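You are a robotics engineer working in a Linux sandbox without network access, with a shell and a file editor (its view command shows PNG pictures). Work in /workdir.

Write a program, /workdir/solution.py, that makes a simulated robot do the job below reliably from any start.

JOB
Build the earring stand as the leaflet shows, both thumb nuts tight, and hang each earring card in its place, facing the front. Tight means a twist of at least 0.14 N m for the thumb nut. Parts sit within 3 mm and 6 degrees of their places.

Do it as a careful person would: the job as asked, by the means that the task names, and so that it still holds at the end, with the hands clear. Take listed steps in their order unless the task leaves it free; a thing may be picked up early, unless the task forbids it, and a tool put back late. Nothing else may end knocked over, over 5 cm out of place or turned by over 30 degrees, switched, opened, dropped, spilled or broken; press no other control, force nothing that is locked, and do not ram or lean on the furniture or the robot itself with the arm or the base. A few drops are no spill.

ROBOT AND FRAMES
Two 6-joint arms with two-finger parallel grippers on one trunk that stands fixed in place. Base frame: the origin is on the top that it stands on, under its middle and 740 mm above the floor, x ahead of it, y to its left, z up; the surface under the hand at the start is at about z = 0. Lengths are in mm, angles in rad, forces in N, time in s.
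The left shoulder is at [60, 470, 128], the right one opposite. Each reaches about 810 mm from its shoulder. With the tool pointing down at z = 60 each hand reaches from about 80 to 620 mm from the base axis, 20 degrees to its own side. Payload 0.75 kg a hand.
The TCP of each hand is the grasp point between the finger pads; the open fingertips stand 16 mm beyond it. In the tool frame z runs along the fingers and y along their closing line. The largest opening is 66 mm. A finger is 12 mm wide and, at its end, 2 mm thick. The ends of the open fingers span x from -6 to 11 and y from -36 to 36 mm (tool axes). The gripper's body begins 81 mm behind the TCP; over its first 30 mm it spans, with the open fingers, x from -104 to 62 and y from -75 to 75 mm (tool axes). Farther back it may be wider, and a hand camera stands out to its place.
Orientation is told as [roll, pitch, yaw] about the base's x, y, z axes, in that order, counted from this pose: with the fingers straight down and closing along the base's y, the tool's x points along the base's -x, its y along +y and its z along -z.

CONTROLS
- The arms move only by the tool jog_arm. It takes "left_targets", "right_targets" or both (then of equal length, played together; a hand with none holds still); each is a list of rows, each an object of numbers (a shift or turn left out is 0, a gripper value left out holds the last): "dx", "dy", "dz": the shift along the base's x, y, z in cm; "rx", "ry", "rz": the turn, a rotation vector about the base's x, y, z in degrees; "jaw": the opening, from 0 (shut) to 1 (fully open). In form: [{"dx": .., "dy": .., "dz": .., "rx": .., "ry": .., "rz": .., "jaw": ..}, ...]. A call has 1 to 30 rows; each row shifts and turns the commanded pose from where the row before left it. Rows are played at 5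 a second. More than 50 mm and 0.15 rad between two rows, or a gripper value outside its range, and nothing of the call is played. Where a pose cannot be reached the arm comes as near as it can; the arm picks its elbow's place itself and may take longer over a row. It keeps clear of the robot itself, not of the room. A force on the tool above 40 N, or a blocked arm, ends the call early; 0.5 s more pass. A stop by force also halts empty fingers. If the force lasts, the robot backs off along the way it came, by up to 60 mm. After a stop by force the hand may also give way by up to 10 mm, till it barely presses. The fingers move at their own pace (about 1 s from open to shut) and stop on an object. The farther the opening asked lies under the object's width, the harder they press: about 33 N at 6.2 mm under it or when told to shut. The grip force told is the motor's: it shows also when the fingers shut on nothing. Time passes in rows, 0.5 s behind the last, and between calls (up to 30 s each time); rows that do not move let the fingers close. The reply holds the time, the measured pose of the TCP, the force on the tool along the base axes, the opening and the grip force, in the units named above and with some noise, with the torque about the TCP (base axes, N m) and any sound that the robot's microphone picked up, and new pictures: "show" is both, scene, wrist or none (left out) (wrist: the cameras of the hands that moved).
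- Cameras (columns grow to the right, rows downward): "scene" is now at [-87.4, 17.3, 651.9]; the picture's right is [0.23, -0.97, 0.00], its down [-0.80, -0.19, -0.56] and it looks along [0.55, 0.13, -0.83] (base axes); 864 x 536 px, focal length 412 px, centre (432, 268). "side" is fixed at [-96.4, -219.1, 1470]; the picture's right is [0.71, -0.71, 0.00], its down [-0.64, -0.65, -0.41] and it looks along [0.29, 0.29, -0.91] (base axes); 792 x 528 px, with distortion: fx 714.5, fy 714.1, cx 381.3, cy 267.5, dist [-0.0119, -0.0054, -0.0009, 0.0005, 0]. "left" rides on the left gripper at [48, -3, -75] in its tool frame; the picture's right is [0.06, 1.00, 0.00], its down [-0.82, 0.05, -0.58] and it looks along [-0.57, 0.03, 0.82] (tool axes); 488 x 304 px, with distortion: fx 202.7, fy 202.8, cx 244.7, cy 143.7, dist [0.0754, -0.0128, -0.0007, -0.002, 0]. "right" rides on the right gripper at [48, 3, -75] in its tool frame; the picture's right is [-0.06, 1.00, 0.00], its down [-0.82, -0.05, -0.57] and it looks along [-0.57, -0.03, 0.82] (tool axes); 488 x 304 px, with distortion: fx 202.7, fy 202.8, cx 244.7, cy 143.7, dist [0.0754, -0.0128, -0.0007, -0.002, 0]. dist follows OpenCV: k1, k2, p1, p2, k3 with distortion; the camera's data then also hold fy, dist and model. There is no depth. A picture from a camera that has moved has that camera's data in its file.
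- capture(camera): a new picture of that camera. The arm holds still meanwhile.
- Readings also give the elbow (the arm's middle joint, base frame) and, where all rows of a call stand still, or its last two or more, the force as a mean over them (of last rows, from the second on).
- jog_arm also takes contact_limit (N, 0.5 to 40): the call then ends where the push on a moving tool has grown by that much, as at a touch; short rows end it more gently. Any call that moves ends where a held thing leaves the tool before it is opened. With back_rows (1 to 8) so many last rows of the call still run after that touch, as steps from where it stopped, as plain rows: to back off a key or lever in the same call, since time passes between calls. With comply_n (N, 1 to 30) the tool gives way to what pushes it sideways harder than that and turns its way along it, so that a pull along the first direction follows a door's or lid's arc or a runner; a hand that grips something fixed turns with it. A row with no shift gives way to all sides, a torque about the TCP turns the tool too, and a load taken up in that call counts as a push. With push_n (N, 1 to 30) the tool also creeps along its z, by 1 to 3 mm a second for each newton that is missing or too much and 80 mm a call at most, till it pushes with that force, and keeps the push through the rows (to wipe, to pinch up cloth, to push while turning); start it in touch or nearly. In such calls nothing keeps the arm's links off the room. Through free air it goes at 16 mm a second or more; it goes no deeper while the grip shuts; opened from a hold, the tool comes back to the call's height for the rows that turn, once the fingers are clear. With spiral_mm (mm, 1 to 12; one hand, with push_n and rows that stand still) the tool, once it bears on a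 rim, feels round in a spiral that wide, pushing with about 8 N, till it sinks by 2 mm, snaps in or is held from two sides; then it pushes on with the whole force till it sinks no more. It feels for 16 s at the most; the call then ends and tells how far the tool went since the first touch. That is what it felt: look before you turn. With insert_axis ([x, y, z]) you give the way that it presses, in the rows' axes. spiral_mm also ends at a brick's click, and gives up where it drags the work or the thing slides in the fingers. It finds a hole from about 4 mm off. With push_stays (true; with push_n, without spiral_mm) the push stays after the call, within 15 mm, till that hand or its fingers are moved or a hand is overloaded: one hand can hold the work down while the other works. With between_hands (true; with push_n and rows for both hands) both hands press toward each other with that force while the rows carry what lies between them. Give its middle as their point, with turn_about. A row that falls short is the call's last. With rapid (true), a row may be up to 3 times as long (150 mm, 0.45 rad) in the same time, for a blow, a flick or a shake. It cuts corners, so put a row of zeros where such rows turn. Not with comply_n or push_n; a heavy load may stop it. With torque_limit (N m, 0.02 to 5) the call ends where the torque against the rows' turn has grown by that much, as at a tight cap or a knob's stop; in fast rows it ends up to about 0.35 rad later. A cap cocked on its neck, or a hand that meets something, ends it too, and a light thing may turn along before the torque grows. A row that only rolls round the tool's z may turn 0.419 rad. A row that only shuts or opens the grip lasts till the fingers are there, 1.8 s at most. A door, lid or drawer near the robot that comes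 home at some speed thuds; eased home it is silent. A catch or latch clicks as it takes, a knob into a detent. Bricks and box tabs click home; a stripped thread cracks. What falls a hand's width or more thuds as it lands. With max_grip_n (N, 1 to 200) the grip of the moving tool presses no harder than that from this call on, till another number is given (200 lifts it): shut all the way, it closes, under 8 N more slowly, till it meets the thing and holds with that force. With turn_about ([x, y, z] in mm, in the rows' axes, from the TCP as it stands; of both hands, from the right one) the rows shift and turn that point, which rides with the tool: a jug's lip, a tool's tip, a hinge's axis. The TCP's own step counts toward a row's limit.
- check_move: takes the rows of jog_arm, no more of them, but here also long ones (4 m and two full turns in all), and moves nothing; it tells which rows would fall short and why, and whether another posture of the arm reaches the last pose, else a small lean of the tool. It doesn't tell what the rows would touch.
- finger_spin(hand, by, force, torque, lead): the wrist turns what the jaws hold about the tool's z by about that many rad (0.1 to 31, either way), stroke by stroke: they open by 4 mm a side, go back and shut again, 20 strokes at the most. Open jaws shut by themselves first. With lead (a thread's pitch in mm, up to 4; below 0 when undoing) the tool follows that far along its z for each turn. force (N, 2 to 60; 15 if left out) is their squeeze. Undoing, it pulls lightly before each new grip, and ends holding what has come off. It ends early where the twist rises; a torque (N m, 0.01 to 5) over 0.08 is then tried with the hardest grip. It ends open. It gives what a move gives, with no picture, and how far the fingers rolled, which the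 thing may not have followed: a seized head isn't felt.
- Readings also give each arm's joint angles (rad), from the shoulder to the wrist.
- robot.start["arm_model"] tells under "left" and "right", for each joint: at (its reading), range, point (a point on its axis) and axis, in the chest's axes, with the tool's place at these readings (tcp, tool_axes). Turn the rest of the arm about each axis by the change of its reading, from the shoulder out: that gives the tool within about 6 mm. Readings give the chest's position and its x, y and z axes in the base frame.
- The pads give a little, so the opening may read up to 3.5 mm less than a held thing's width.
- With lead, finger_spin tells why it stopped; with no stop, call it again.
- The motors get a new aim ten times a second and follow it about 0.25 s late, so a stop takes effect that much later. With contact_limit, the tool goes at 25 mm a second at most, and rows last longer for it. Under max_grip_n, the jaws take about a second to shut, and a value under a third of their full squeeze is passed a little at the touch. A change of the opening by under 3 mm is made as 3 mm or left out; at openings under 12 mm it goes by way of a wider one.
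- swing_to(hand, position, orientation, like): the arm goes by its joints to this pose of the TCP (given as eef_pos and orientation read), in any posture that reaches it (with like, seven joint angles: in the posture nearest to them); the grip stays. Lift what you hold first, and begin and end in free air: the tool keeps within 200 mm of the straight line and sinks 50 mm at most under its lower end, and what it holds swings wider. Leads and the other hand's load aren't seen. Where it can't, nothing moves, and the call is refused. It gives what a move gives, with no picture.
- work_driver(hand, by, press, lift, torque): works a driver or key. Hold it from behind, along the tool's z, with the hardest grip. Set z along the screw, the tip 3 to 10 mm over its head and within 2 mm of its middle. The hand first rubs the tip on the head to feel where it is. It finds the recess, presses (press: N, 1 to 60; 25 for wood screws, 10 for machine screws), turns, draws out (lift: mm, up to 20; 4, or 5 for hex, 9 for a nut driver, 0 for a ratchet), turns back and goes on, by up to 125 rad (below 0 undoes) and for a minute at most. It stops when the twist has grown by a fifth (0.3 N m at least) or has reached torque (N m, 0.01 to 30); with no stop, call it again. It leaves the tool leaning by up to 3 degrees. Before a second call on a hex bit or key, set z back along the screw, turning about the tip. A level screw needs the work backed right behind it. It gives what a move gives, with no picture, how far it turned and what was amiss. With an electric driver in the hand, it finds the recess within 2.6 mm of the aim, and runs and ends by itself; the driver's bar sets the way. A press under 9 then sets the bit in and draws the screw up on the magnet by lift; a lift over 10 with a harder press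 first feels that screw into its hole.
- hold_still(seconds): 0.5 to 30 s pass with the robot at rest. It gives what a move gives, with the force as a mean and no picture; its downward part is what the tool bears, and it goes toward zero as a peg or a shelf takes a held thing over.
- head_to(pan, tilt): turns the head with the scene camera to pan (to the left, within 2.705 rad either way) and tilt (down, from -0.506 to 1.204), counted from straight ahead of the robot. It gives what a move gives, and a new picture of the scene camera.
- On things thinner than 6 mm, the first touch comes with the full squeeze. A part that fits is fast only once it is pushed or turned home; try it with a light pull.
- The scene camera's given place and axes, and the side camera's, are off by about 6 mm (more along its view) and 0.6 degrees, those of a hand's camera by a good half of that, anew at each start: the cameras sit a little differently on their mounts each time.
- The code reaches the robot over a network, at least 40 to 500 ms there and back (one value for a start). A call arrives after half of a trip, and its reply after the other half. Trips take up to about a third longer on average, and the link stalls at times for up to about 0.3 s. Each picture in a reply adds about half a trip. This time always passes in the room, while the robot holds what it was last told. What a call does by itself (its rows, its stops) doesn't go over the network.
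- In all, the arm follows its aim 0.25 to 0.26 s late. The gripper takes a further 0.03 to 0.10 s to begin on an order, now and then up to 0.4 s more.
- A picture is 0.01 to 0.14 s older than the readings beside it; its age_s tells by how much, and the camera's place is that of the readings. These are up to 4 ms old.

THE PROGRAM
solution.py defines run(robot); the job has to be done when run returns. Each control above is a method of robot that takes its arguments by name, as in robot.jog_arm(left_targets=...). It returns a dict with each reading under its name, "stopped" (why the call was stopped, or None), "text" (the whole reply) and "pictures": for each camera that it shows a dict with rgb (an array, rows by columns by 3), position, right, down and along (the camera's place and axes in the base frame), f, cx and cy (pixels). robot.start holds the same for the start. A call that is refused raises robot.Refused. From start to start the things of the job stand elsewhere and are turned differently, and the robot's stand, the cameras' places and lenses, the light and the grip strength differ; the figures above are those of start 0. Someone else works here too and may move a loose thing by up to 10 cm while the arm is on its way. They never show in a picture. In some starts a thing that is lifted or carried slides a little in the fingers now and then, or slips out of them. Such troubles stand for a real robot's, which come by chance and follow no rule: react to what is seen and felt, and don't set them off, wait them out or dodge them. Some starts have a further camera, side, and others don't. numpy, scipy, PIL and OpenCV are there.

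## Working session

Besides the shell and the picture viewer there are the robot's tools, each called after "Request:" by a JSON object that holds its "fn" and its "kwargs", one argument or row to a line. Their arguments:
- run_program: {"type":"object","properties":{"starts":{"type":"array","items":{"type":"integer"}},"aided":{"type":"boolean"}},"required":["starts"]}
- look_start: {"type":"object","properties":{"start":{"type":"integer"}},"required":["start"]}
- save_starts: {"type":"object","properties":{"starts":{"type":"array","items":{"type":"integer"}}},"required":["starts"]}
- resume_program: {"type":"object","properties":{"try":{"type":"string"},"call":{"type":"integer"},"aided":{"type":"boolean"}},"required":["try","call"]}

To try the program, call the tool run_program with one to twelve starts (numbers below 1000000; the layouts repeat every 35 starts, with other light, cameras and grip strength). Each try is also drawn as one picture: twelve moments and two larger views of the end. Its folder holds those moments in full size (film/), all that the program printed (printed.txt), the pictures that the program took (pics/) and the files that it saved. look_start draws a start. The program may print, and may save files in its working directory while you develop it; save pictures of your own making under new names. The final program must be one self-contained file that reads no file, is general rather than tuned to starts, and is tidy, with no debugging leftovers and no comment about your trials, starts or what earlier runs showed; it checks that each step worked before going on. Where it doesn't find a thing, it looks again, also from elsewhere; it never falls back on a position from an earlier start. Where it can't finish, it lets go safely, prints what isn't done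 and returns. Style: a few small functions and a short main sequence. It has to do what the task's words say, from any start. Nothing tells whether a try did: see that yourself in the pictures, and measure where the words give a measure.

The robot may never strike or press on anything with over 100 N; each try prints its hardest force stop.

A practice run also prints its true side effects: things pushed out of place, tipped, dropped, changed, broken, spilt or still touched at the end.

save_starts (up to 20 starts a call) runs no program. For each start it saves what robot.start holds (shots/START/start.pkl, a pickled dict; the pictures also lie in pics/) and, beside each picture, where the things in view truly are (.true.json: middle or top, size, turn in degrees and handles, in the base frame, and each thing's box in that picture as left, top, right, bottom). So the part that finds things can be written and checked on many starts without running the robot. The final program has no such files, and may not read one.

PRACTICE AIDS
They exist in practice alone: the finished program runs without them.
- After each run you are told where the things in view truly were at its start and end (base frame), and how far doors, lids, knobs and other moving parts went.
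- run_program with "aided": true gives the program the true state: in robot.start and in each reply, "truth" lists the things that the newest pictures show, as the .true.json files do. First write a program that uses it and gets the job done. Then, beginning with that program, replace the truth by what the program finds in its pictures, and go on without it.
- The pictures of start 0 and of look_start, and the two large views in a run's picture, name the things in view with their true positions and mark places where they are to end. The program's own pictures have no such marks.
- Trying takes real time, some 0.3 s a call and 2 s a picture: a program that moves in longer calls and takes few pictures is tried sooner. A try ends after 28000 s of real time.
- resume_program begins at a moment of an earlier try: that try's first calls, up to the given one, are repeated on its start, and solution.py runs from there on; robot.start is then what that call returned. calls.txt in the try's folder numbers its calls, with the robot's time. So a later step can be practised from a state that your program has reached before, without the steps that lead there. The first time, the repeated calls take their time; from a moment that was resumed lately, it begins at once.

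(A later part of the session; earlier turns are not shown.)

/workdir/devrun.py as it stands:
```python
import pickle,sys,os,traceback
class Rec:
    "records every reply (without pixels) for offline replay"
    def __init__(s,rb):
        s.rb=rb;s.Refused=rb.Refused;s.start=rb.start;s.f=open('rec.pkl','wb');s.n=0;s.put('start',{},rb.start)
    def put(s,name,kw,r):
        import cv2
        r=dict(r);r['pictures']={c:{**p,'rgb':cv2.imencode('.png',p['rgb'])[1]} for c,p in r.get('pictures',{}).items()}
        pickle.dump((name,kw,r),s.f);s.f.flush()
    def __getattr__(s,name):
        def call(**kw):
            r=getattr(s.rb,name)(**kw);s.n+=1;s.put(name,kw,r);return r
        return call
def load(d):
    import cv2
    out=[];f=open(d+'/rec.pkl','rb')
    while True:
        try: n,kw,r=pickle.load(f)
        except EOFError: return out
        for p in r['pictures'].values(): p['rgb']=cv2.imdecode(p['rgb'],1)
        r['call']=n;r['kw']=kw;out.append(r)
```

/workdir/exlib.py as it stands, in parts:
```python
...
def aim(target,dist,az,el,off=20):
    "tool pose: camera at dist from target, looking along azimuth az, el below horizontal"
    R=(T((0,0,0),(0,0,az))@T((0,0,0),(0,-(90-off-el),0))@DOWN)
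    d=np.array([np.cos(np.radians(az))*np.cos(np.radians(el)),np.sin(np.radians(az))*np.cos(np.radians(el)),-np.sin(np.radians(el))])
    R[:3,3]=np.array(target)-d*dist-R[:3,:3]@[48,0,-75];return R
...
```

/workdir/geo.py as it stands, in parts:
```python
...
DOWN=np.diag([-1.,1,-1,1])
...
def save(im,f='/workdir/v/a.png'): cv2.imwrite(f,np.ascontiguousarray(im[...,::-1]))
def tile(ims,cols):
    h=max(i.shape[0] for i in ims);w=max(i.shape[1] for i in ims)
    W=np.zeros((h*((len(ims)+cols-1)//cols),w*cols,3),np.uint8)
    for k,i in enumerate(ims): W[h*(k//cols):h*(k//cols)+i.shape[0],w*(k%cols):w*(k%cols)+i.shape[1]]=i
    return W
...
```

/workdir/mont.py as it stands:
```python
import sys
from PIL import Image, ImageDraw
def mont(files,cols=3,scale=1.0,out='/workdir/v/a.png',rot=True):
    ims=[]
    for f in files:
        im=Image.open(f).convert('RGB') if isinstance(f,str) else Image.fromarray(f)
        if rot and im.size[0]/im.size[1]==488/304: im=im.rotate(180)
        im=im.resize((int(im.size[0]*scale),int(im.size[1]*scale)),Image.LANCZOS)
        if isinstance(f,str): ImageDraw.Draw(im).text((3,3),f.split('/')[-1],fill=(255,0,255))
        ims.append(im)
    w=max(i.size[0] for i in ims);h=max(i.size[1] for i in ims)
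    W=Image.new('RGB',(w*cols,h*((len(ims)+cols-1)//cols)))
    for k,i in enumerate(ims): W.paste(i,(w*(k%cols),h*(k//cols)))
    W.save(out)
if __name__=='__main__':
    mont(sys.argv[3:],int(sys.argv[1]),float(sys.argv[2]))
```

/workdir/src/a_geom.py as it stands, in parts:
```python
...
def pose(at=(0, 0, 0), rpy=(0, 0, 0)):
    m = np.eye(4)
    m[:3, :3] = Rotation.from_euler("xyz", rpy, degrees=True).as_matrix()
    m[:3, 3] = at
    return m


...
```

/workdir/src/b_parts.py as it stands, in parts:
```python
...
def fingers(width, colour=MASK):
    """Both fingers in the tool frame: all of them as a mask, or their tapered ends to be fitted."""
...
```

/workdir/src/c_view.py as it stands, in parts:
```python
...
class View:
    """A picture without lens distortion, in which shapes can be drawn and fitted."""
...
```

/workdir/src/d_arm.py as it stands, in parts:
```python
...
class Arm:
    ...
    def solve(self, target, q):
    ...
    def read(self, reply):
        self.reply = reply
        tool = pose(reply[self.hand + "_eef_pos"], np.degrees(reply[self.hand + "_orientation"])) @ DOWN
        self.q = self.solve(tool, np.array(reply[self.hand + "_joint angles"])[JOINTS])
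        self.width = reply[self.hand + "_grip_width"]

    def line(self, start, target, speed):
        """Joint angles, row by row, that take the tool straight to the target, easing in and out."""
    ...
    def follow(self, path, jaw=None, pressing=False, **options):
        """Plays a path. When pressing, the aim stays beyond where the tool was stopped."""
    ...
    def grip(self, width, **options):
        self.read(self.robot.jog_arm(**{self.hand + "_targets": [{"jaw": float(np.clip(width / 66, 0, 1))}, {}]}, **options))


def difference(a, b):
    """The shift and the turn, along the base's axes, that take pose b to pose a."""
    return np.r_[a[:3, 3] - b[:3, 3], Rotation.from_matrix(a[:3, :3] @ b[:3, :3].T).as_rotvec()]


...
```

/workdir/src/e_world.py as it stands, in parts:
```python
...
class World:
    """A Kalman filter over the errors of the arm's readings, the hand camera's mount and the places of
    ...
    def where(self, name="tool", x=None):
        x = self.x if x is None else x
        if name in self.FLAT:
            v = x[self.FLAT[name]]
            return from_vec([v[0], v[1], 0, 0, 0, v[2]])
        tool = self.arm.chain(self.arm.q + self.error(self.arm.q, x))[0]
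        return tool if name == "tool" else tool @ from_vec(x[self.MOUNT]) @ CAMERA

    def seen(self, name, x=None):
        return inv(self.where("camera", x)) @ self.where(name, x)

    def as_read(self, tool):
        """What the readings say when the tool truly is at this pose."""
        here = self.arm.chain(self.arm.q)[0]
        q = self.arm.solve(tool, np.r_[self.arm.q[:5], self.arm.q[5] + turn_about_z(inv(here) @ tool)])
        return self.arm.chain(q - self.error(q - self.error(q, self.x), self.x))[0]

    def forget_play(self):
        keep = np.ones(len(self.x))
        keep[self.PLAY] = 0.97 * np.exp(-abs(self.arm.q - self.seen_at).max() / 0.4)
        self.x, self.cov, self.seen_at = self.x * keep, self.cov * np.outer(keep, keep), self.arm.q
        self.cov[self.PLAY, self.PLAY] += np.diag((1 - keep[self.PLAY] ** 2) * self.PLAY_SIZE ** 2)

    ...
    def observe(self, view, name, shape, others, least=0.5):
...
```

View /workdir/v/a.png

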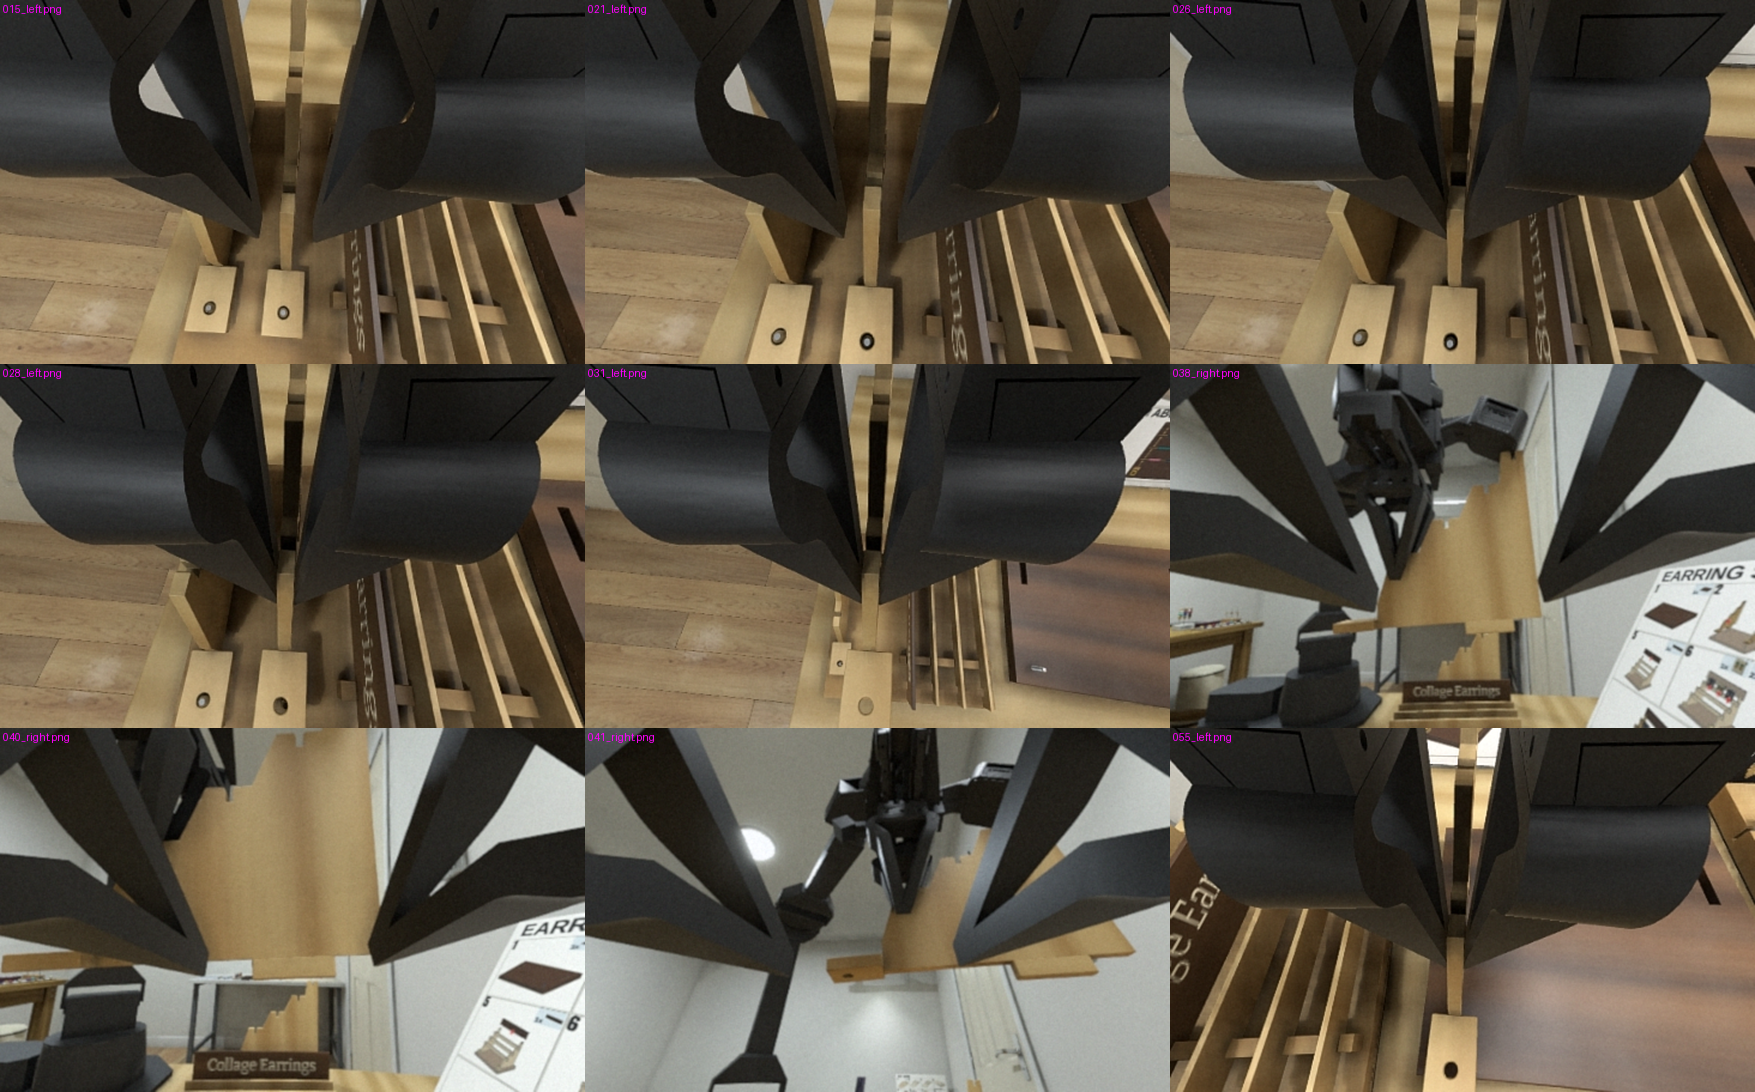

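View /workdir/runs/006_start0/film.png

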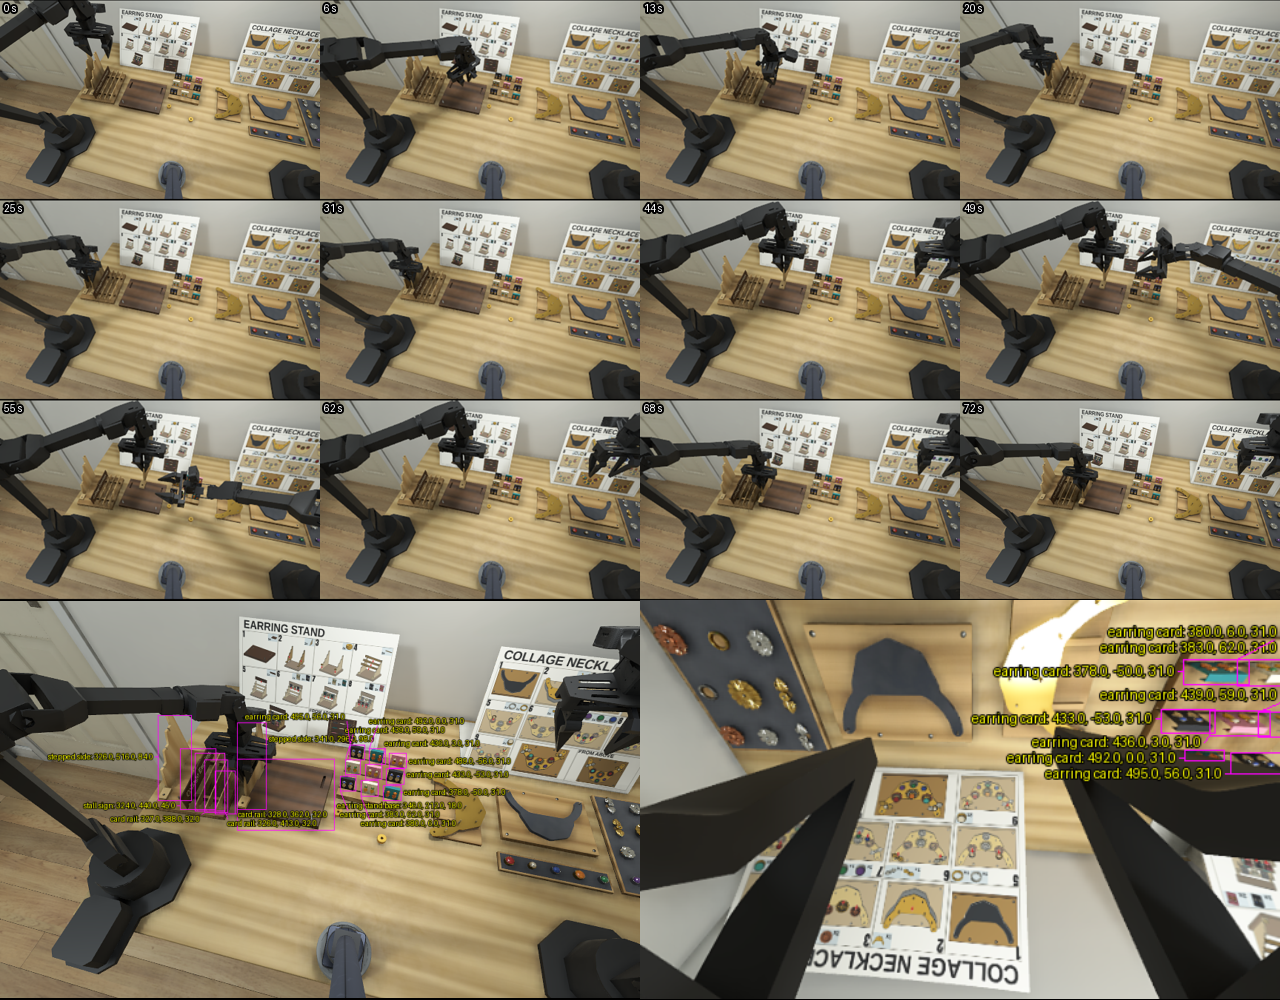

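```bash
cd /workdir
ls runs; ls runs/004_start0/pics/*.png runs/005_start0/pics/*.png | wc -l; python mont.py 6 0.6 $(ls runs/004_start0/pics/*_left.png runs/004_start0/pics/*_right.png runs/005_start0/pics/*_left.png runs/005_start0/pics/*_right.png) && echo ok
```

```text
003_start13
004_start0
005_start0
006_start0
66
ok
```

View /workdir/v/a.png

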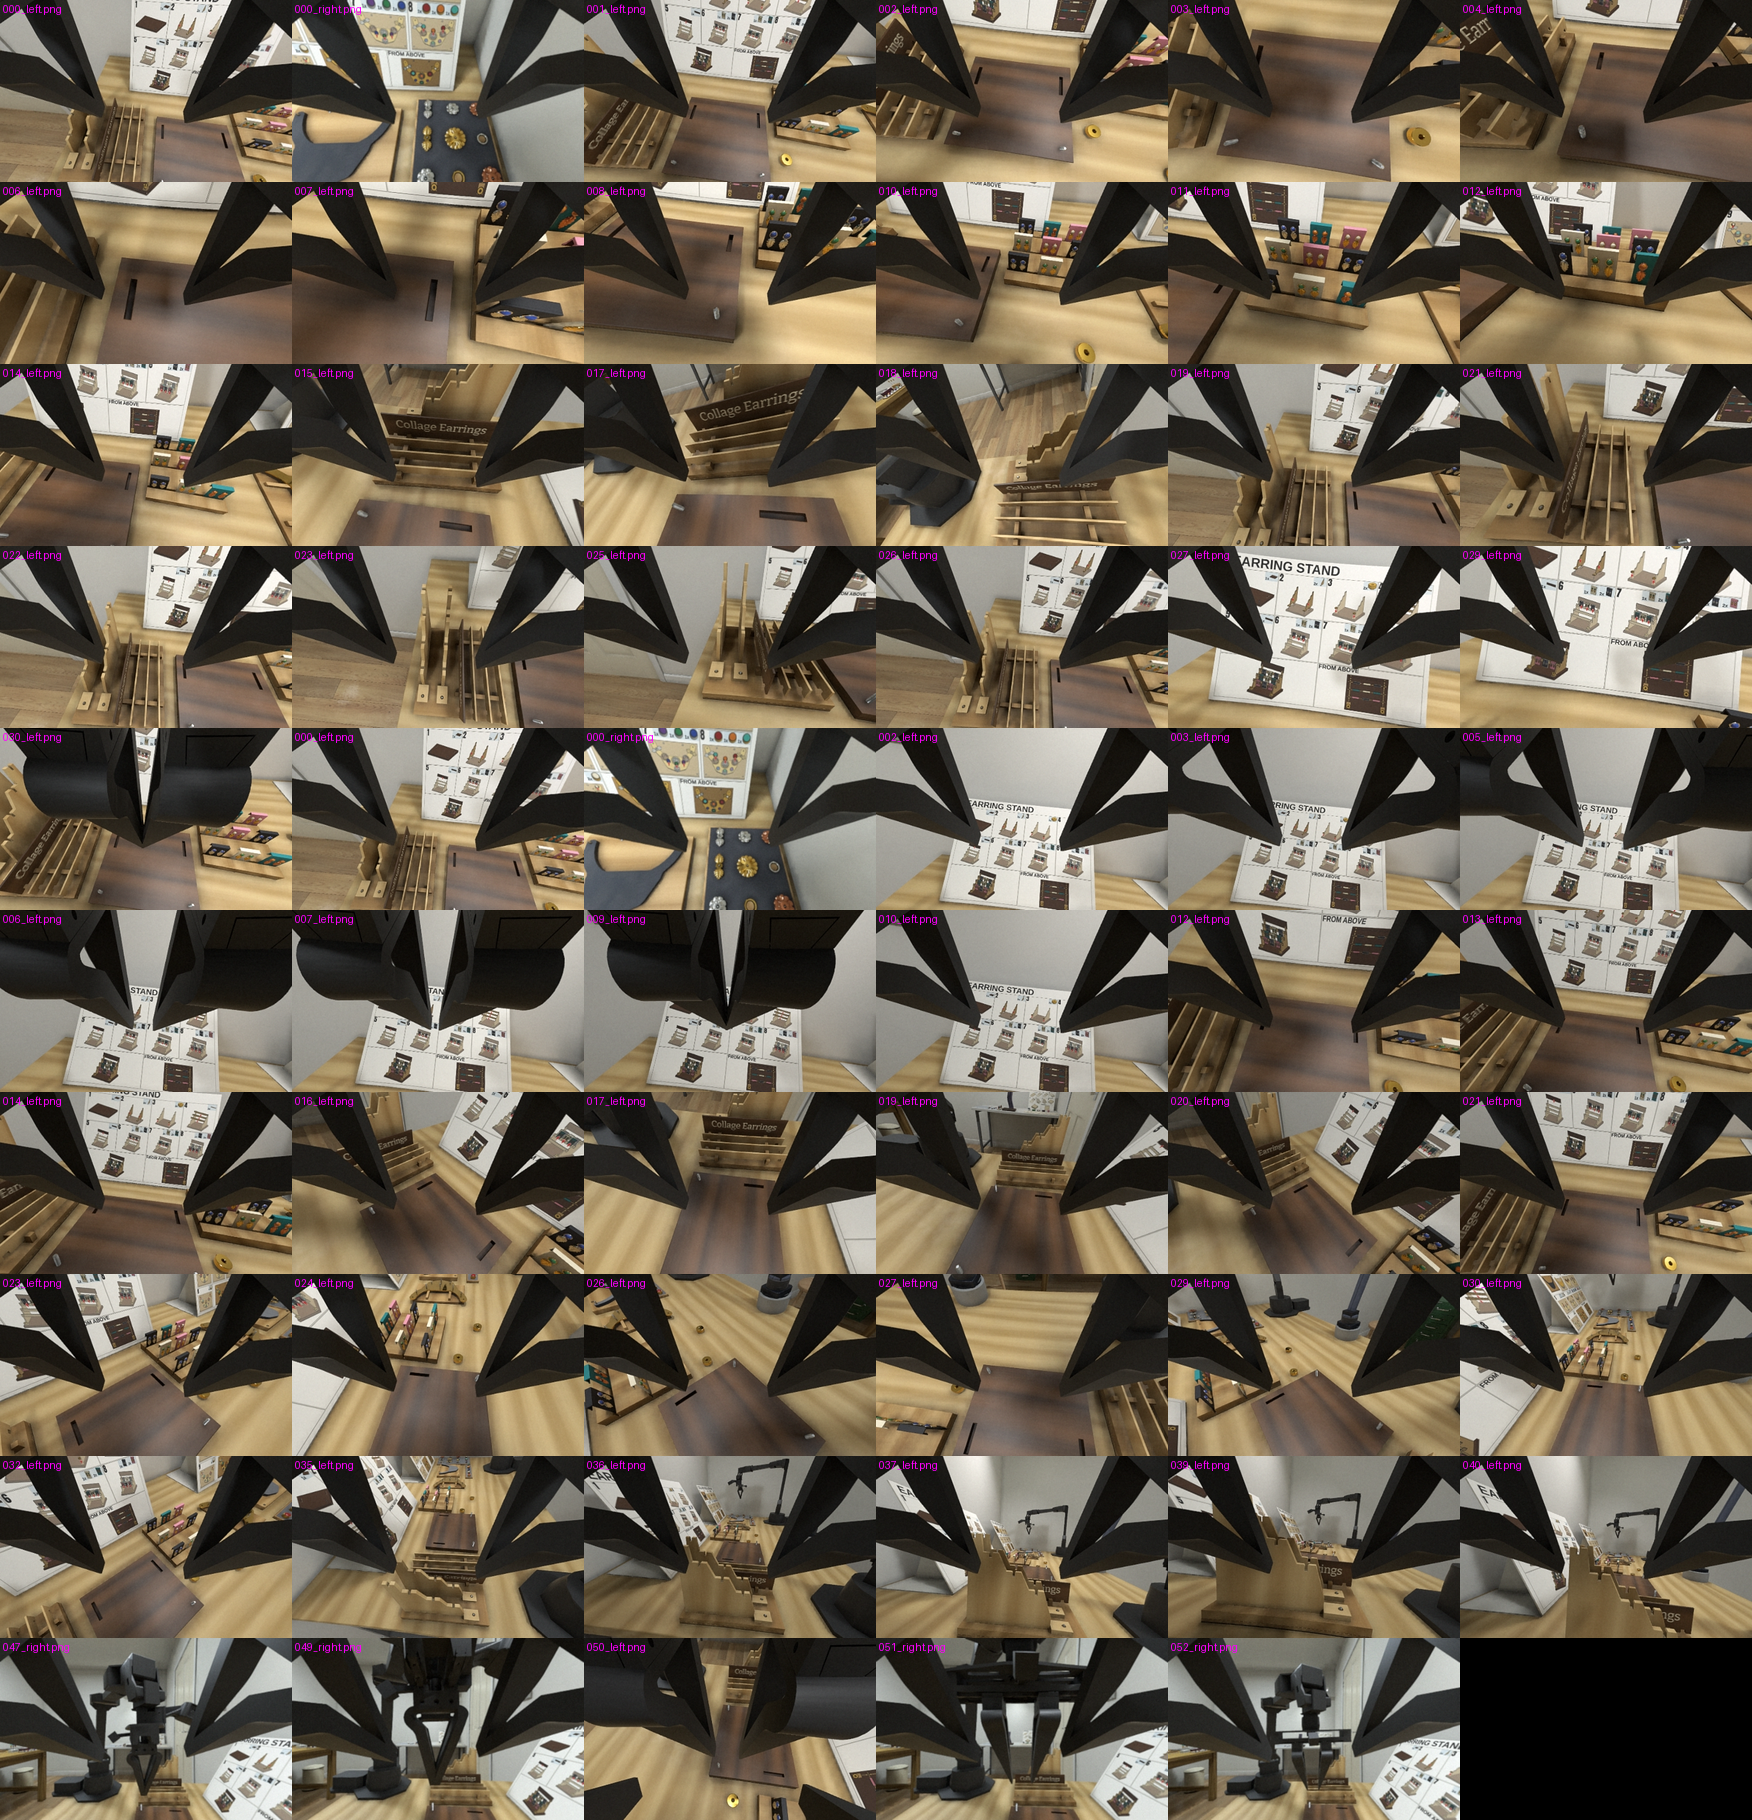

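```bash
cd /workdir; cat > /tmp/z.py <<'E'
import sys; sys.path.insert(0,'/workdir')
from dev import *
from PIL import Image
def crop(f,box,s,g=1.3):
    im=np.array(Image.open(f).convert('RGB').rotate(180))[box[1]:box[3],box[0]:box[2]]
    return cv2.resize(np.clip(im*g,0,255).astype(np.uint8),None,fx=s,fy=s,interpolation=cv2.INTER_CUBIC)
P='runs/006_start0/pics/'
save(tile([crop(P+'041_right.png',(180,170,460,230),5),crop(P+'040_right.png',(0,170,340,230),4),crop(P+'038_right.png',(100,0,380,120),5,2.2)],1))
E
python /tmp/z.py && echo ok
```

```text
ok
```

View /workdir/v/a.png

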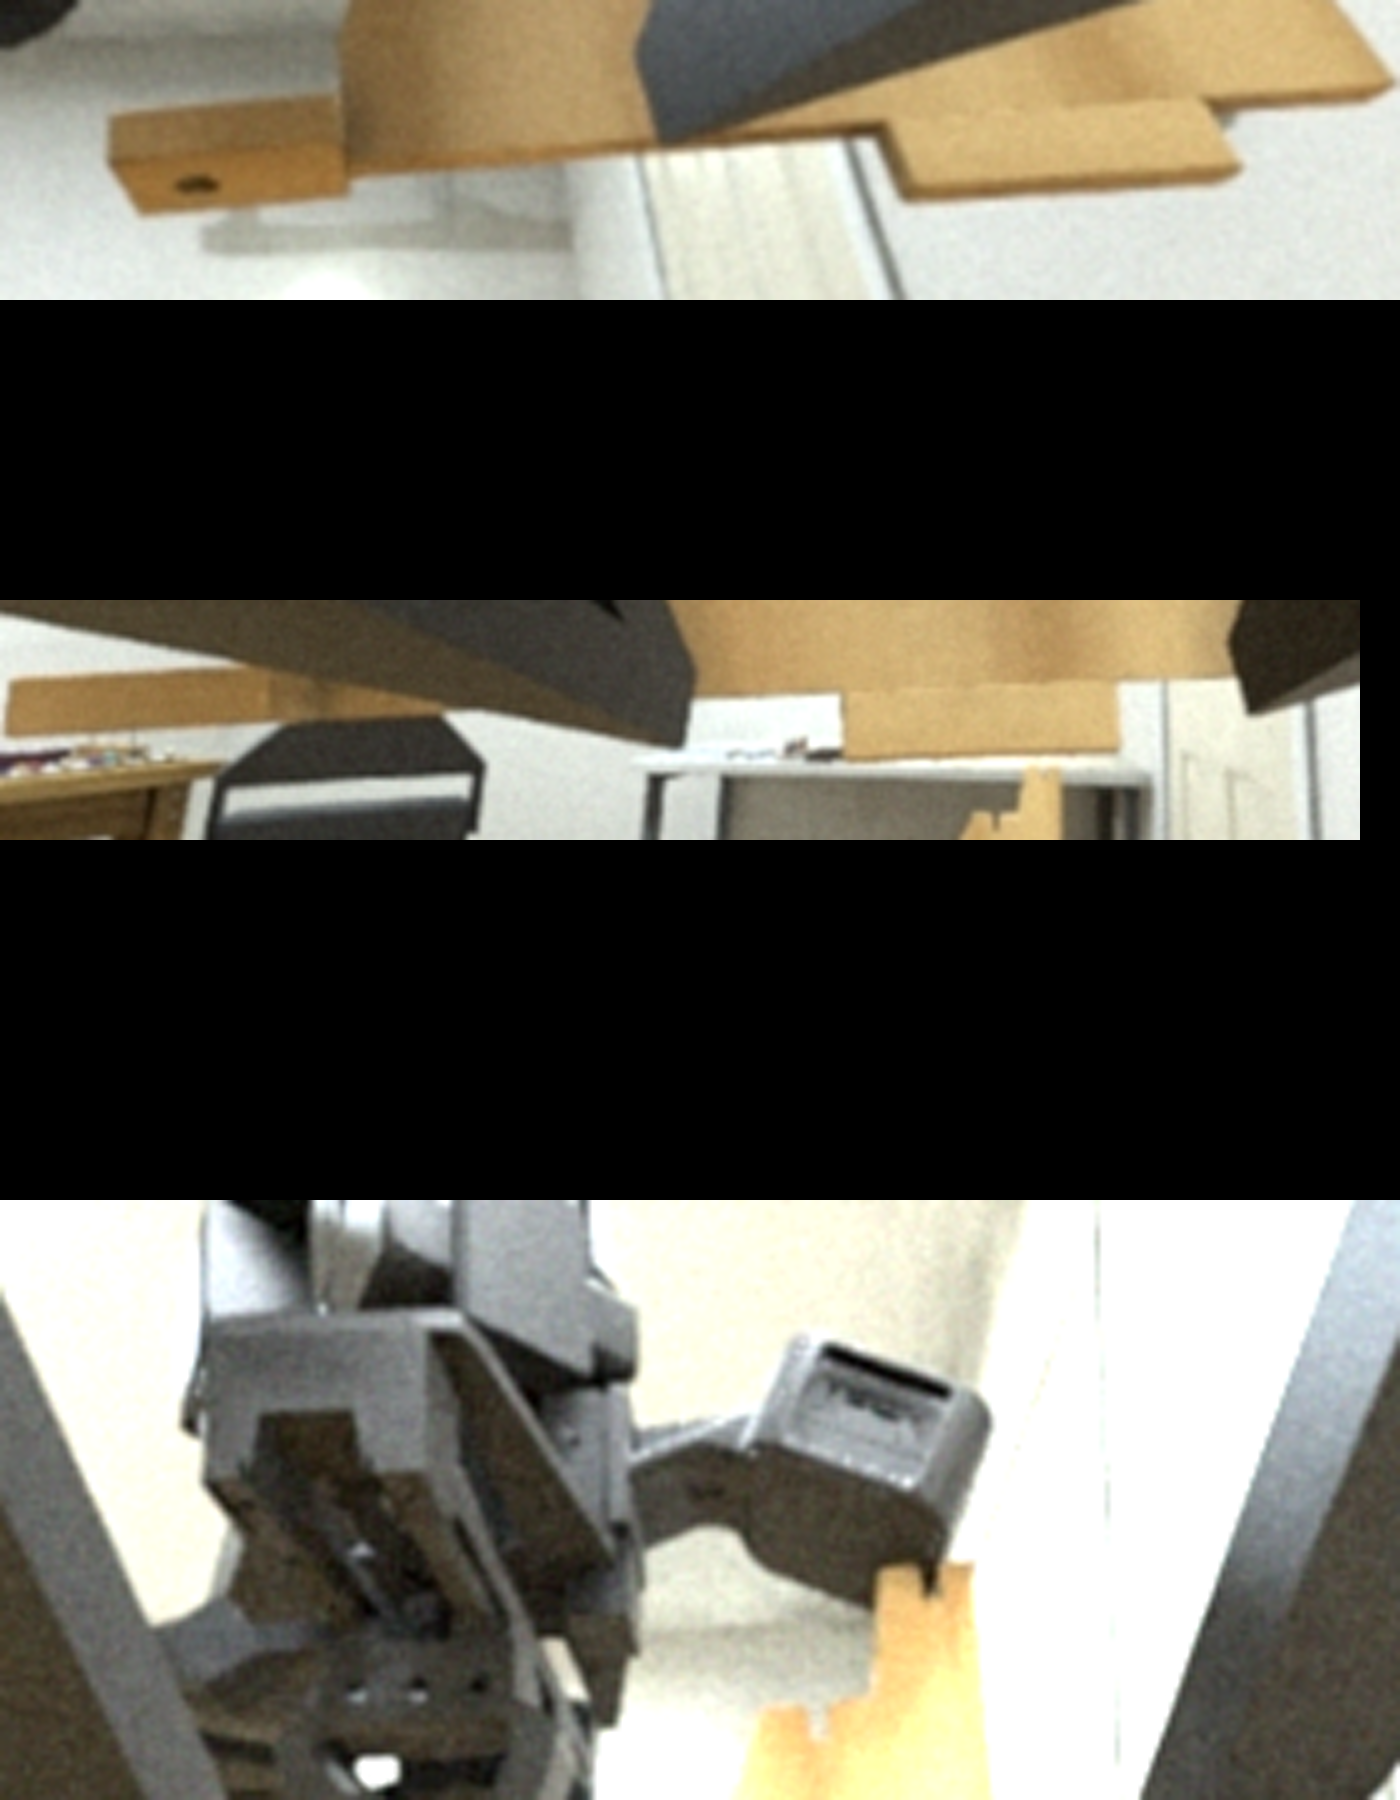

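```bash
cd /workdir; python - <<'E'
import json
for t in json.load(open('shots/0/pics/000_scene.true.json')) if True else []: print(t)
E
ls shots/0/pics
cat > exp.py <<'E'
import sys; sys.path.insert(0,'/workdir')
from dev import *
from devrun import Rec
from exlib import aim
RK=RACK+SIGN.at(pose((36,-8,22),(0,0,90)))
for x in (62,88,114): RK+=RAIL.at(pose((x,-8,22),(0,0,90)))
for x in (-40,0): RK+=SIDE.at(pose((x,-2,16)))
P=lambda t:pose(t['centre'][:2]+[0],(0,0,t['yaw']))
up=lambda m,h:pose((0,0,h))@m
class X:
    def __init__(s,robot):
        s.robot=robot=Rec(robot);s.T0=robot.start.get('truth');s.arm=Arm(robot,'left');s.W=World(s.arm);s.ra=Arm(robot,'right');s.shots=[]
    def go(s,t,speed=35,quiet=False,**k):
        arm,W=s.arm,s.W
        arm.follow(arm.line(arm.q,W.as_read(t),speed),**k)
        e=difference(t,W.where())
        if not quiet: print(s.robot.n,'go',t[:3,3],'err',e[:3],np.degrees(e[3:]),arm.reply['left_force'],arm.width,arm.reply['stopped'] or '')
    def look(s,*names,tag=''):
        arm,W=s.arm,s.W
        v=View(s.robot.capture(camera='left')['pictures']['left']);W.forget_play()
        for n in names:
            v.pose=W.where('camera');F=[(fingers(arm.width),W.seen('tool'))];a=W.where()
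            if n=='tool': f=W.observe(v,n,fingers(arm.width,RUBBER),[])
            else: f=W.observe(v,n,{'stand':BASE,'rack':RK}[n],F)
            print(s.robot.n,'   ',n,f.count,round(f.share,2),difference(W.where(),a)[:3])
        v.pose=W.where('camera');s.shots.append((s.robot.n,tag,v.pose,W.where(),arm.width));pickle.dump(s.shots,open('shots.pkl','wb'));return v
    def show(s,t,d,az,el):
        s.ra.follow(s.ra.line(s.ra.q,aim(t,d,az,el,18),35),show='wrist')
    def park(s): s.ra.follow(s.ra.line(s.ra.q,pose((330,-300,300))@DOWN,35))
    def calib(s):
        S=s.W.where('stand')
        s.go(aim(S[:3,3],260,0,75,15),quiet=True);s.look('tool','stand')
        s.go(aim(S[:3,3],230,60,70,15),jaw=35,quiet=True);s.look('tool','stand')
        s.go(aim(S[:3,3],240,-80,70,15),jaw=66,quiet=True);s.look('stand')
E
cat > solution.py <<'E'
import sys; sys.path.insert(0,'/workdir')
from exp import *
def run(robot):
    x=X(robot);W=x.W;arm=x.arm;go=x.go;look=x.look
    W.put('stand',P(x.T0[0]),.5,.3);x.calib()
    q=dict(quiet=True)
    C=np.array([436,3,30.])
    go(aim(C,260,-20,75,15),**q);look('stand',tag='tray')
    go(aim(C,220,-90,60,15),**q);look('stand',tag='tray')
    go(aim(C,200,-3,50,15),**q);look(tag='tray')
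    go(aim((383,62,40),135,-3,45,10),**q);look('stand',tag='tray')
    go(aim((383,62,50),130,-93,25,10),**q);look(tag='tray')
    go(aim((383,62,50),125,-93,80,10),**q);look('stand',tag='tray')
    go(aim((295,85,5),125,-60,70,10),**q);look('stand',tag='nut')
    go(aim((295,85,5),135,0,35,0),**q);look('stand',tag='nut')
    go(aim((400,100,100),200,0,60,10),**q)
    go(aim((535,150,50),135,0,25,5),**q);look(tag='leaf')
    go(aim((560,200,130),135,0,20,5),**q);look(tag='leaf')
    go(aim((560,130,130),135,0,20,5),**q);look(tag='leaf')
    go(aim((535,290,50),135,0,25,5),**q);look(tag='leaf')
    go(aim((500,220,90),300,0,35,15),**q);look('stand',tag='leaf')
    go(aim((500,220,90),280,-40,35,15),**q);look('stand',tag='leaf')
    G=pose((384,62,48),(0,0,-93))@DOWN@pose((-4,0,-15))
    go(up(G,80),jaw=28,**q);look('stand',tag='card')
    go(up(G,20),**q);go(up(G,20));look('stand',tag='card')
    go(G,6,pressing=True);look(tag='card');arm.grip(0);print(arm.width,arm.reply['left_finger_force']);look(tag='card')
    go(up(G,60),10);look(tag='card')
    H=pose((300,100,230),(0,0,-90))@DOWN
    go(H,**q);go(H);look('stand',tag='held')
    x.park();x.show((300,100,200),130,90,0);x.show((300,100,200),125,90,-20);x.show((300,100,200),125,60,0)
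    go(pose((300,100,230),(0,0,0))@DOWN,**q);x.show((300,100,200),125,90,0);x.park()
    x.robot.capture(camera='scene')
E
```

```text
time_s
things
000_left.json
000_left.png
000_left.true.json
000_right.json
000_right.png
000_right.true.json
000_scene.json
000_scene.png
000_scene.true.json
000_side.json
000_side.png
000_side.true.json
```

Request:
{"fn": "run_program", "kwargs": {
  "starts": [0],
  "aided": true
}}

```text
start 0: the program crashed; ended at 13 s after 6 calls; force stops 0; side effects: none; picture: runs/007_start0/film.png
truly, at the start (base frame, mm): earring stand base middle [346.0, 212.0, 18.0], turned -90.0 degrees; stepped side middle [361.0, 518.0, 84.0], turned -87.0 degrees; stepped side middle [363.0, 478.0, 84.0], turned -87.0 degrees; card rail middle [360.0, 364.0, 32.0], turned 3.0 degrees; card rail middle [359.0, 390.0, 32.0], turned 3.0 degrees; card rail middle [358.0, 416.0, 32.0], turned 3.0 degrees; stall sign middle [357.0, 441.0, 45.0], turned 3.0 degrees; earring card middle [436.0, 3.0, 31.0], turned -93.0 degrees; earring card middle [383.0, 62.0, 31.0], turned -93.0 degrees; earring card middle [489.0, -56.0, 31.0], turned -93.0 degrees; earring card middle [378.0, -50.0, 31.0], turned -93.0 degrees; earring card middle [439.0, 59.0, 31.0], turned -93.0 degrees; earring card middle [492.0, 0.0, 31.0], turned -93.0 degrees; earring card middle [433.0, -53.0, 31.0], turned -93.0 degrees; earring card middle [380.0, 6.0, 31.0], turned -93.0 degrees; earring card middle [495.0, 56.0, 31.0], turned -93.0 degrees
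truly, at the end (base frame, mm): earring stand base middle [346.0, 212.0, 18.0], turned -90.0 degrees; stepped side middle [361.0, 518.0, 84.0], turned -87.0 degrees; stepped side middle [363.0, 478.0, 84.0], turned -87.0 degrees; card rail middle [360.0, 364.0, 32.0], turned 3.0 degrees; card rail middle [359.0, 390.0, 32.0], turned 3.0 degrees; card rail middle [358.0, 416.0, 32.0], turned 3.0 degrees; stall sign middle [357.0, 441.0, 45.0], turned 3.0 degrees; earring card middle [436.0, 3.0, 31.0], turned -93.0 degrees; earring card middle [383.0, 62.0, 31.0], turned -93.0 degrees; earring card middle [489.0, -56.0, 31.0], turned -93.0 degrees; earring card middle [378.0, -50.0, 31.0], turned -93.0 degrees; earring card middle [439.0, 59.0, 31.0], turned -93.0 degrees; earring card middle [492.0, 0.0, 31.0], turned -93.0 degrees; earring card middle [433.0, -53.0, 31.0], turned -93.0 degrees; earring card middle [380.0, 6.0, 31.0], turned -93.0 degrees; earring card middle [495.0, 56.0, 31.0], turned -93.0 degrees
2     tool 110 0.89 [-0. -0.  0.]
2     stand 86 0.9 [ -2.54 -12.93   2.61]
4     tool 98 0.91 [ 0.    0.05 -0.17]
4     stand 95 0.93 [ 0.23  1.18 -0.38]
6     stand 83 0.93 [-0.52  1.37  1.05]
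Traceback (most recent call last):
  File "solution.py", line 8, in run
    go(aim(C,260,-20,75,15),**q);look('stand',tag='tray')
    ~~^^^^^^^^^^^^^^^^^^^^^^^^^^
  File "/workdir/exp.py", line 15, in go
    arm.follow(arm.line(arm.q,W.as_read(t),speed),**k)
                              ~~~~~~~~~^^^
  File "/workdir/src/e_world.py", line 43, in as_read
    q = self.arm.solve(tool, np.r_[self.arm.q[:5], self.arm.q[5] + turn_about_z(inv(here) @ tool)])
  File "/workdir/src/d_arm.py", line 40, in solve
    raise Trouble("a pose is out of the arm's reach")
dev.Trouble: a pose is out of the arm's reach
```

```bash
cd /workdir; cat > /tmp/r.py <<'E'
import sys; sys.path.insert(0,'/workdir')
from dev import *
import json
class R: pass
r=R();r.start=pickle.load(open('shots/0/start.pkl','rb'))
m=r.start['arm_model']['left']
for k in m: print(k,np.array(m[k]).round(2).tolist())
a=Arm(r,'left')
def ok(t):
    try: q=a.solve(t,np.array([0,.6,1.0,0,1.2,0]))
    except Exception: return None
    return q if ((q>a.range[:,0])&(q<a.range[:,1])).all() else None
for lean in (0,10,20,30,40):
  s=''
  for z in (20,60,120,160,200,250,300):
    rr=[x for x in range(400,850,5) if ok(pose((60+x,470,z),(0,-lean,0))@DOWN) is not None]
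    s+=' z%d:%s'%(z,max(rr) if rr else None)
  print(lean,s)
for s in range(35):
    T=json.load(open('shots/%d/pics/000_side.true.json'%s))['things']
    T2=json.load(open('shots/%d/pics/000_scene.true.json'%s))['things']
    c=np.array([t['centre'] for t in T+T2 if 'earring card' in str(t.get('name',t))]);b=[t for t in T+T2 if 'base' in t.get('name','')][0]
    d=np.hypot(c[:,0]-60,c[:,1]-470);d2=np.hypot(c[:,0]-60,c[:,1]+470)
    st=pickle.load(open('shots/%d/start.pkl'%s,'rb'))
    print(s,int(d.min()),int(d.max()),int(d2.min()),int(d2.max()),b['centre'][:2],b['yaw'],np.array(st['arm_model']['left']['point'][0]).round(),np.array(st['chest position']).round())
E
python /tmp/r.py
```

```text
at [0.44, -0.26, 0.0, 1.65, -0.0, 1.77, 0.44]
range [[-3.05, 3.05], [-1.82, 1.22], [0.0, 0.0], [0.03, 3.11], [-3.05, 3.05], [-1.83, 2.2], [-3.05, 3.05]]
point [[60.0, 470.0, -48.0], [60.0, 470.0, 0.0], [60.0, 470.0, 0.0], [42.8, 478.1, 305.3], [220.7, 394.0, 341.1], [309.6, 351.9, 359.0], [307.9, 352.9, 254.2]]
axis [[0.0, 0.0, -1.0], [0.43, 0.9, 0.0], [0.0, 0.0, 0.0], [0.43, 0.9, 0.0], [-0.89, 0.42, -0.18], [0.43, 0.9, 0.0], [0.02, -0.01, 1.0]]Traceback (most recent call last):
  File "/tmp/r.py", line 7, in <module>
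    for k in m: print(k,np.array(m[k]).round(2).tolist())
                        ~~~~~~~~~~~~~~~~~~~~^^^
numpy._core._exceptions._UFuncOutputCastingError: Cannot cast ufunc 'multiply' output from dtype('float64') to dtype('bool') with casting rule 'same_kind'
```

```bash
cd /workdir; sed -i 's/^for k in m: print.*$/print(m["tcp"])/' /tmp/r.py; python /tmp/r.py
```

```text
[306.4, 353.7, 159.2]
0  z20:595 z60:590 z120:570 z160:555 z200:540 z250:510 z300:475
10  z20:630 z60:625 z120:610 z160:595 z200:575 z250:545 z300:515
20  z20:665 z60:660 z120:645 z160:630 z200:615 z250:585 z300:555
30  z20:700 z60:695 z120:680 z160:665 z200:650 z250:625 z300:595
40  z20:730 z60:725 z120:715 z160:705 z200:690 z250:665 z300:635
0 520 678 526 682 [346.0, 212.0] -90.0 [ 60. 470. -48.] [ -0.   0. 128.]
1 535 685 493 651 [415.0, 194.0] -87.0 [ 60. 470. -48.] [  0.   0. 128.]
2 505 663 541 697 [225.0, 195.0] -177.0 [ 60. 470. -48.] [ -0.   0. 128.]
3 524 675 493 651 [398.0, 206.0] -92.0 [ 60. 470. -48.] [  0.  -0. 128.]
4 538 695 508 665 [404.0, 213.0] -92.0 [ 60. 470. -48.] [ -0.   0. 128.]
5 546 700 479 638 [319.0, 207.0] -3.0 [ 60. 470. -48.] [ -0.  -0. 128.]
6 529 687 510 667 [371.0, 186.0] 4.0 [ 60. 470. -48.] [ -0.   0. 128.]
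7 537 693 504 663 [387.0, 196.0] -87.0 [ 60. 470. -48.] [ -0.   0. 128.]
8 543 698 477 636 [341.0, 206.0] -11.0 [ 60. 470. -48.] [  0.  -0. 128.]
9 550 704 495 653 [375.0, 185.0] -89.0 [ 60. 470. -48.] [  0.  -0. 128.]
10 539 696 478 633 [353.0, 189.0] -169.0 [ 60. 470. -48.] [ -0.  -0. 128.]
11 531 688 497 653 [339.0, 188.0] 168.0 [ 60. 470. -48.] [ -0.   0. 128.]
12 501 659 524 678 [381.0, 253.0] -81.0 [ 60. 470. -48.] [  0.   0. 128.]
13 465 622 562 708 [190.0, 166.0] 101.0 [ 60. 470. -48.] [  0.  -0. 128.]
14 530 688 499 654 [269.0, 210.0] -177.0 [ 60. 470. -48.] [  0.  -0. 128.]
15 521 679 464 615 [292.0, 204.0] -95.0 [ 60. 470. -48.] [ -0.  -0. 128.]
16 541 700 482 637 [389.0, 194.0] 17.0 [ 60. 470. -48.] [ -0.  -0. 128.]
17 486 643 496 650 [354.0, 229.0] -91.0 [ 60. 470. -48.] [ -0.  -0. 128.]
18 562 718 488 647 [423.0, 195.0] -90.0 [ 60. 470. -48.] [ -0.  -0. 128.]
19 535 693 493 644 [367.0, 173.0] -180.0 [ 60. 470. -48.] [ -0.  -0. 128.]
20 540 697 482 639 [345.0, 184.0] -86.0 [ 60. 470. -48.] [ -0.  -0. 128.]
21 517 674 501 657 [279.0, 196.0] -171.0 [ 60. 470. -48.] [  0.  -0. 128.]
22 532 690 480 636 [375.0, 192.0] -97.0 [ 60. 470. -48.] [ -0.   0. 128.]
23 513 664 475 634 [343.0, 199.0] 174.0 [ 60. 470. -48.] [ -0.  -0. 128.]
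24 471 626 511 667 [363.0, 248.0] -97.0 [ 60. 470. -48.] [  0.   0. 128.]
25 518 674 513 671 [384.0, 249.0] -74.0 [ 60. 470. -48.] [ -0.   0. 128.]
26 545 701 465 622 [381.0, 183.0] -89.0 [ 60. 470. -48.] [ -0.   0. 128.]
27 517 674 492 648 [215.0, 179.0] -4.0 [ 60. 470. -48.] [  0.   0. 128.]
28 534 687 485 643 [277.0, 191.0] 89.0 [ 60. 470. -48.] [ -0.   0. 128.]
29 535 687 457 616 [222.0, 176.0] -172.0 [ 60. 470. -48.] [ -0.   0. 128.]
30 511 667 495 652 [416.0, 218.0] -93.0 [ 60. 470. -48.] [  0.  -0. 128.]
31 547 704 480 637 [389.0, 212.0] -91.0 [ 60. 470. -48.] [ -0.   0. 128.]
32 556 713 499 657 [363.0, 191.0] -99.0 [ 60. 470. -48.] [  0.   0. 128.]
33 564 720 478 636 [371.0, 191.0] -99.0 [ 60. 470. -48.] [ -0.  -0. 128.]
34 510 667 529 686 [197.0, 148.0] 83.0 [ 60. 470. -48.] [ -0.  -0. 128.]
```

```bash
cd /workdir
python - <<'E'
import re
s=open('exp.py').read()
s=s.replace("        arm.follow(arm.line(arm.q,W.as_read(t),speed),**k)\n","        try: path=arm.line(arm.q,W.as_read(t),speed)\n        except Trouble: print('unreachable',t[:3,3]);return\n        arm.follow(path,**k)\n")
s=s.replace("        s.ra.follow(s.ra.line(s.ra.q,aim(t,d,az,el,18),35),show='wrist')\n","        try: s.ra.follow(s.ra.line(s.ra.q,aim(t,d,az,el,18),35),show='wrist')\n        except Trouble: print('unreachable show',t)\n")
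open('exp.py','w').write(s)
E
cat > solution.py <<'E'
import sys; sys.path.insert(0,'/workdir')
from exp import *
def run(robot):
    x=X(robot);W=x.W;arm=x.arm;go=x.go;look=x.look
    W.put('stand',P(x.T0[0]),.5,.3);x.calib()
    q=dict(quiet=True)
    C=np.array([436,3,30.])
    go(aim(C,260,-40,55,15),**q);look('stand',tag='tray')
    go(aim(C,220,-90,50,15),**q);look('stand',tag='tray')
    go(aim(C,200,-3,45,15),**q);look(tag='tray')
    go(aim((383,62,40),135,-3,45,10),**q);look('stand',tag='tray')
    go(aim((383,62,50),130,-93,25,10),**q);look(tag='tray')
    go(aim((383,62,50),125,-93,70,10),**q);look('stand',tag='tray')
    go(aim((295,85,5),125,-60,70,10),**q);look('stand',tag='nut')
    go(aim((295,85,5),135,0,35,0),**q);look('stand',tag='nut')
    go(aim((400,100,100),200,0,60,10),**q)
    go(aim((535,150,50),135,0,25,5),**q);look(tag='leaf')
    go(aim((560,200,130),135,0,20,5),**q);look(tag='leaf')
    go(aim((560,130,130),135,0,20,5),**q);look(tag='leaf')
    go(aim((535,290,50),135,0,25,5),**q);look(tag='leaf')
    go(aim((500,220,90),300,0,35,15),**q);look('stand',tag='leaf')
    go(aim((500,220,90),280,-40,35,15),**q);look('stand',tag='leaf')
    G=pose((384,62,48),(0,0,-93))@DOWN@pose((-4,0,-15))
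    go(up(G,80),jaw=28,**q);look('stand',tag='card')
    go(up(G,20),**q);go(up(G,20));look('stand',tag='card')
    go(G,6,pressing=True);look(tag='card');arm.grip(0);print(arm.width,arm.reply['left_finger_force']);look(tag='card')
    go(up(G,60),10);look(tag='card')
    H=pose((300,100,230),(0,0,-90))@DOWN
    go(H,**q);go(H);look('stand',tag='held')
    x.park();x.show((300,100,200),150,90,-10);x.show((300,100,200),140,60,-10)
    H=pose((300,100,230),(0,0,90))@DOWN
    go(pose((300,100,230),(0,0,0))@DOWN,**q);x.show((300,100,200),135,90,-10);x.show((300,100,300),260,90,0);x.show((300,100,280),240,90,-35)
    go(H,**q);x.show((300,100,300),260,90,0);x.show((300,100,200),125,90,0);x.park()
    x.robot.capture(camera='scene')
E
```

```text
(no output)
```

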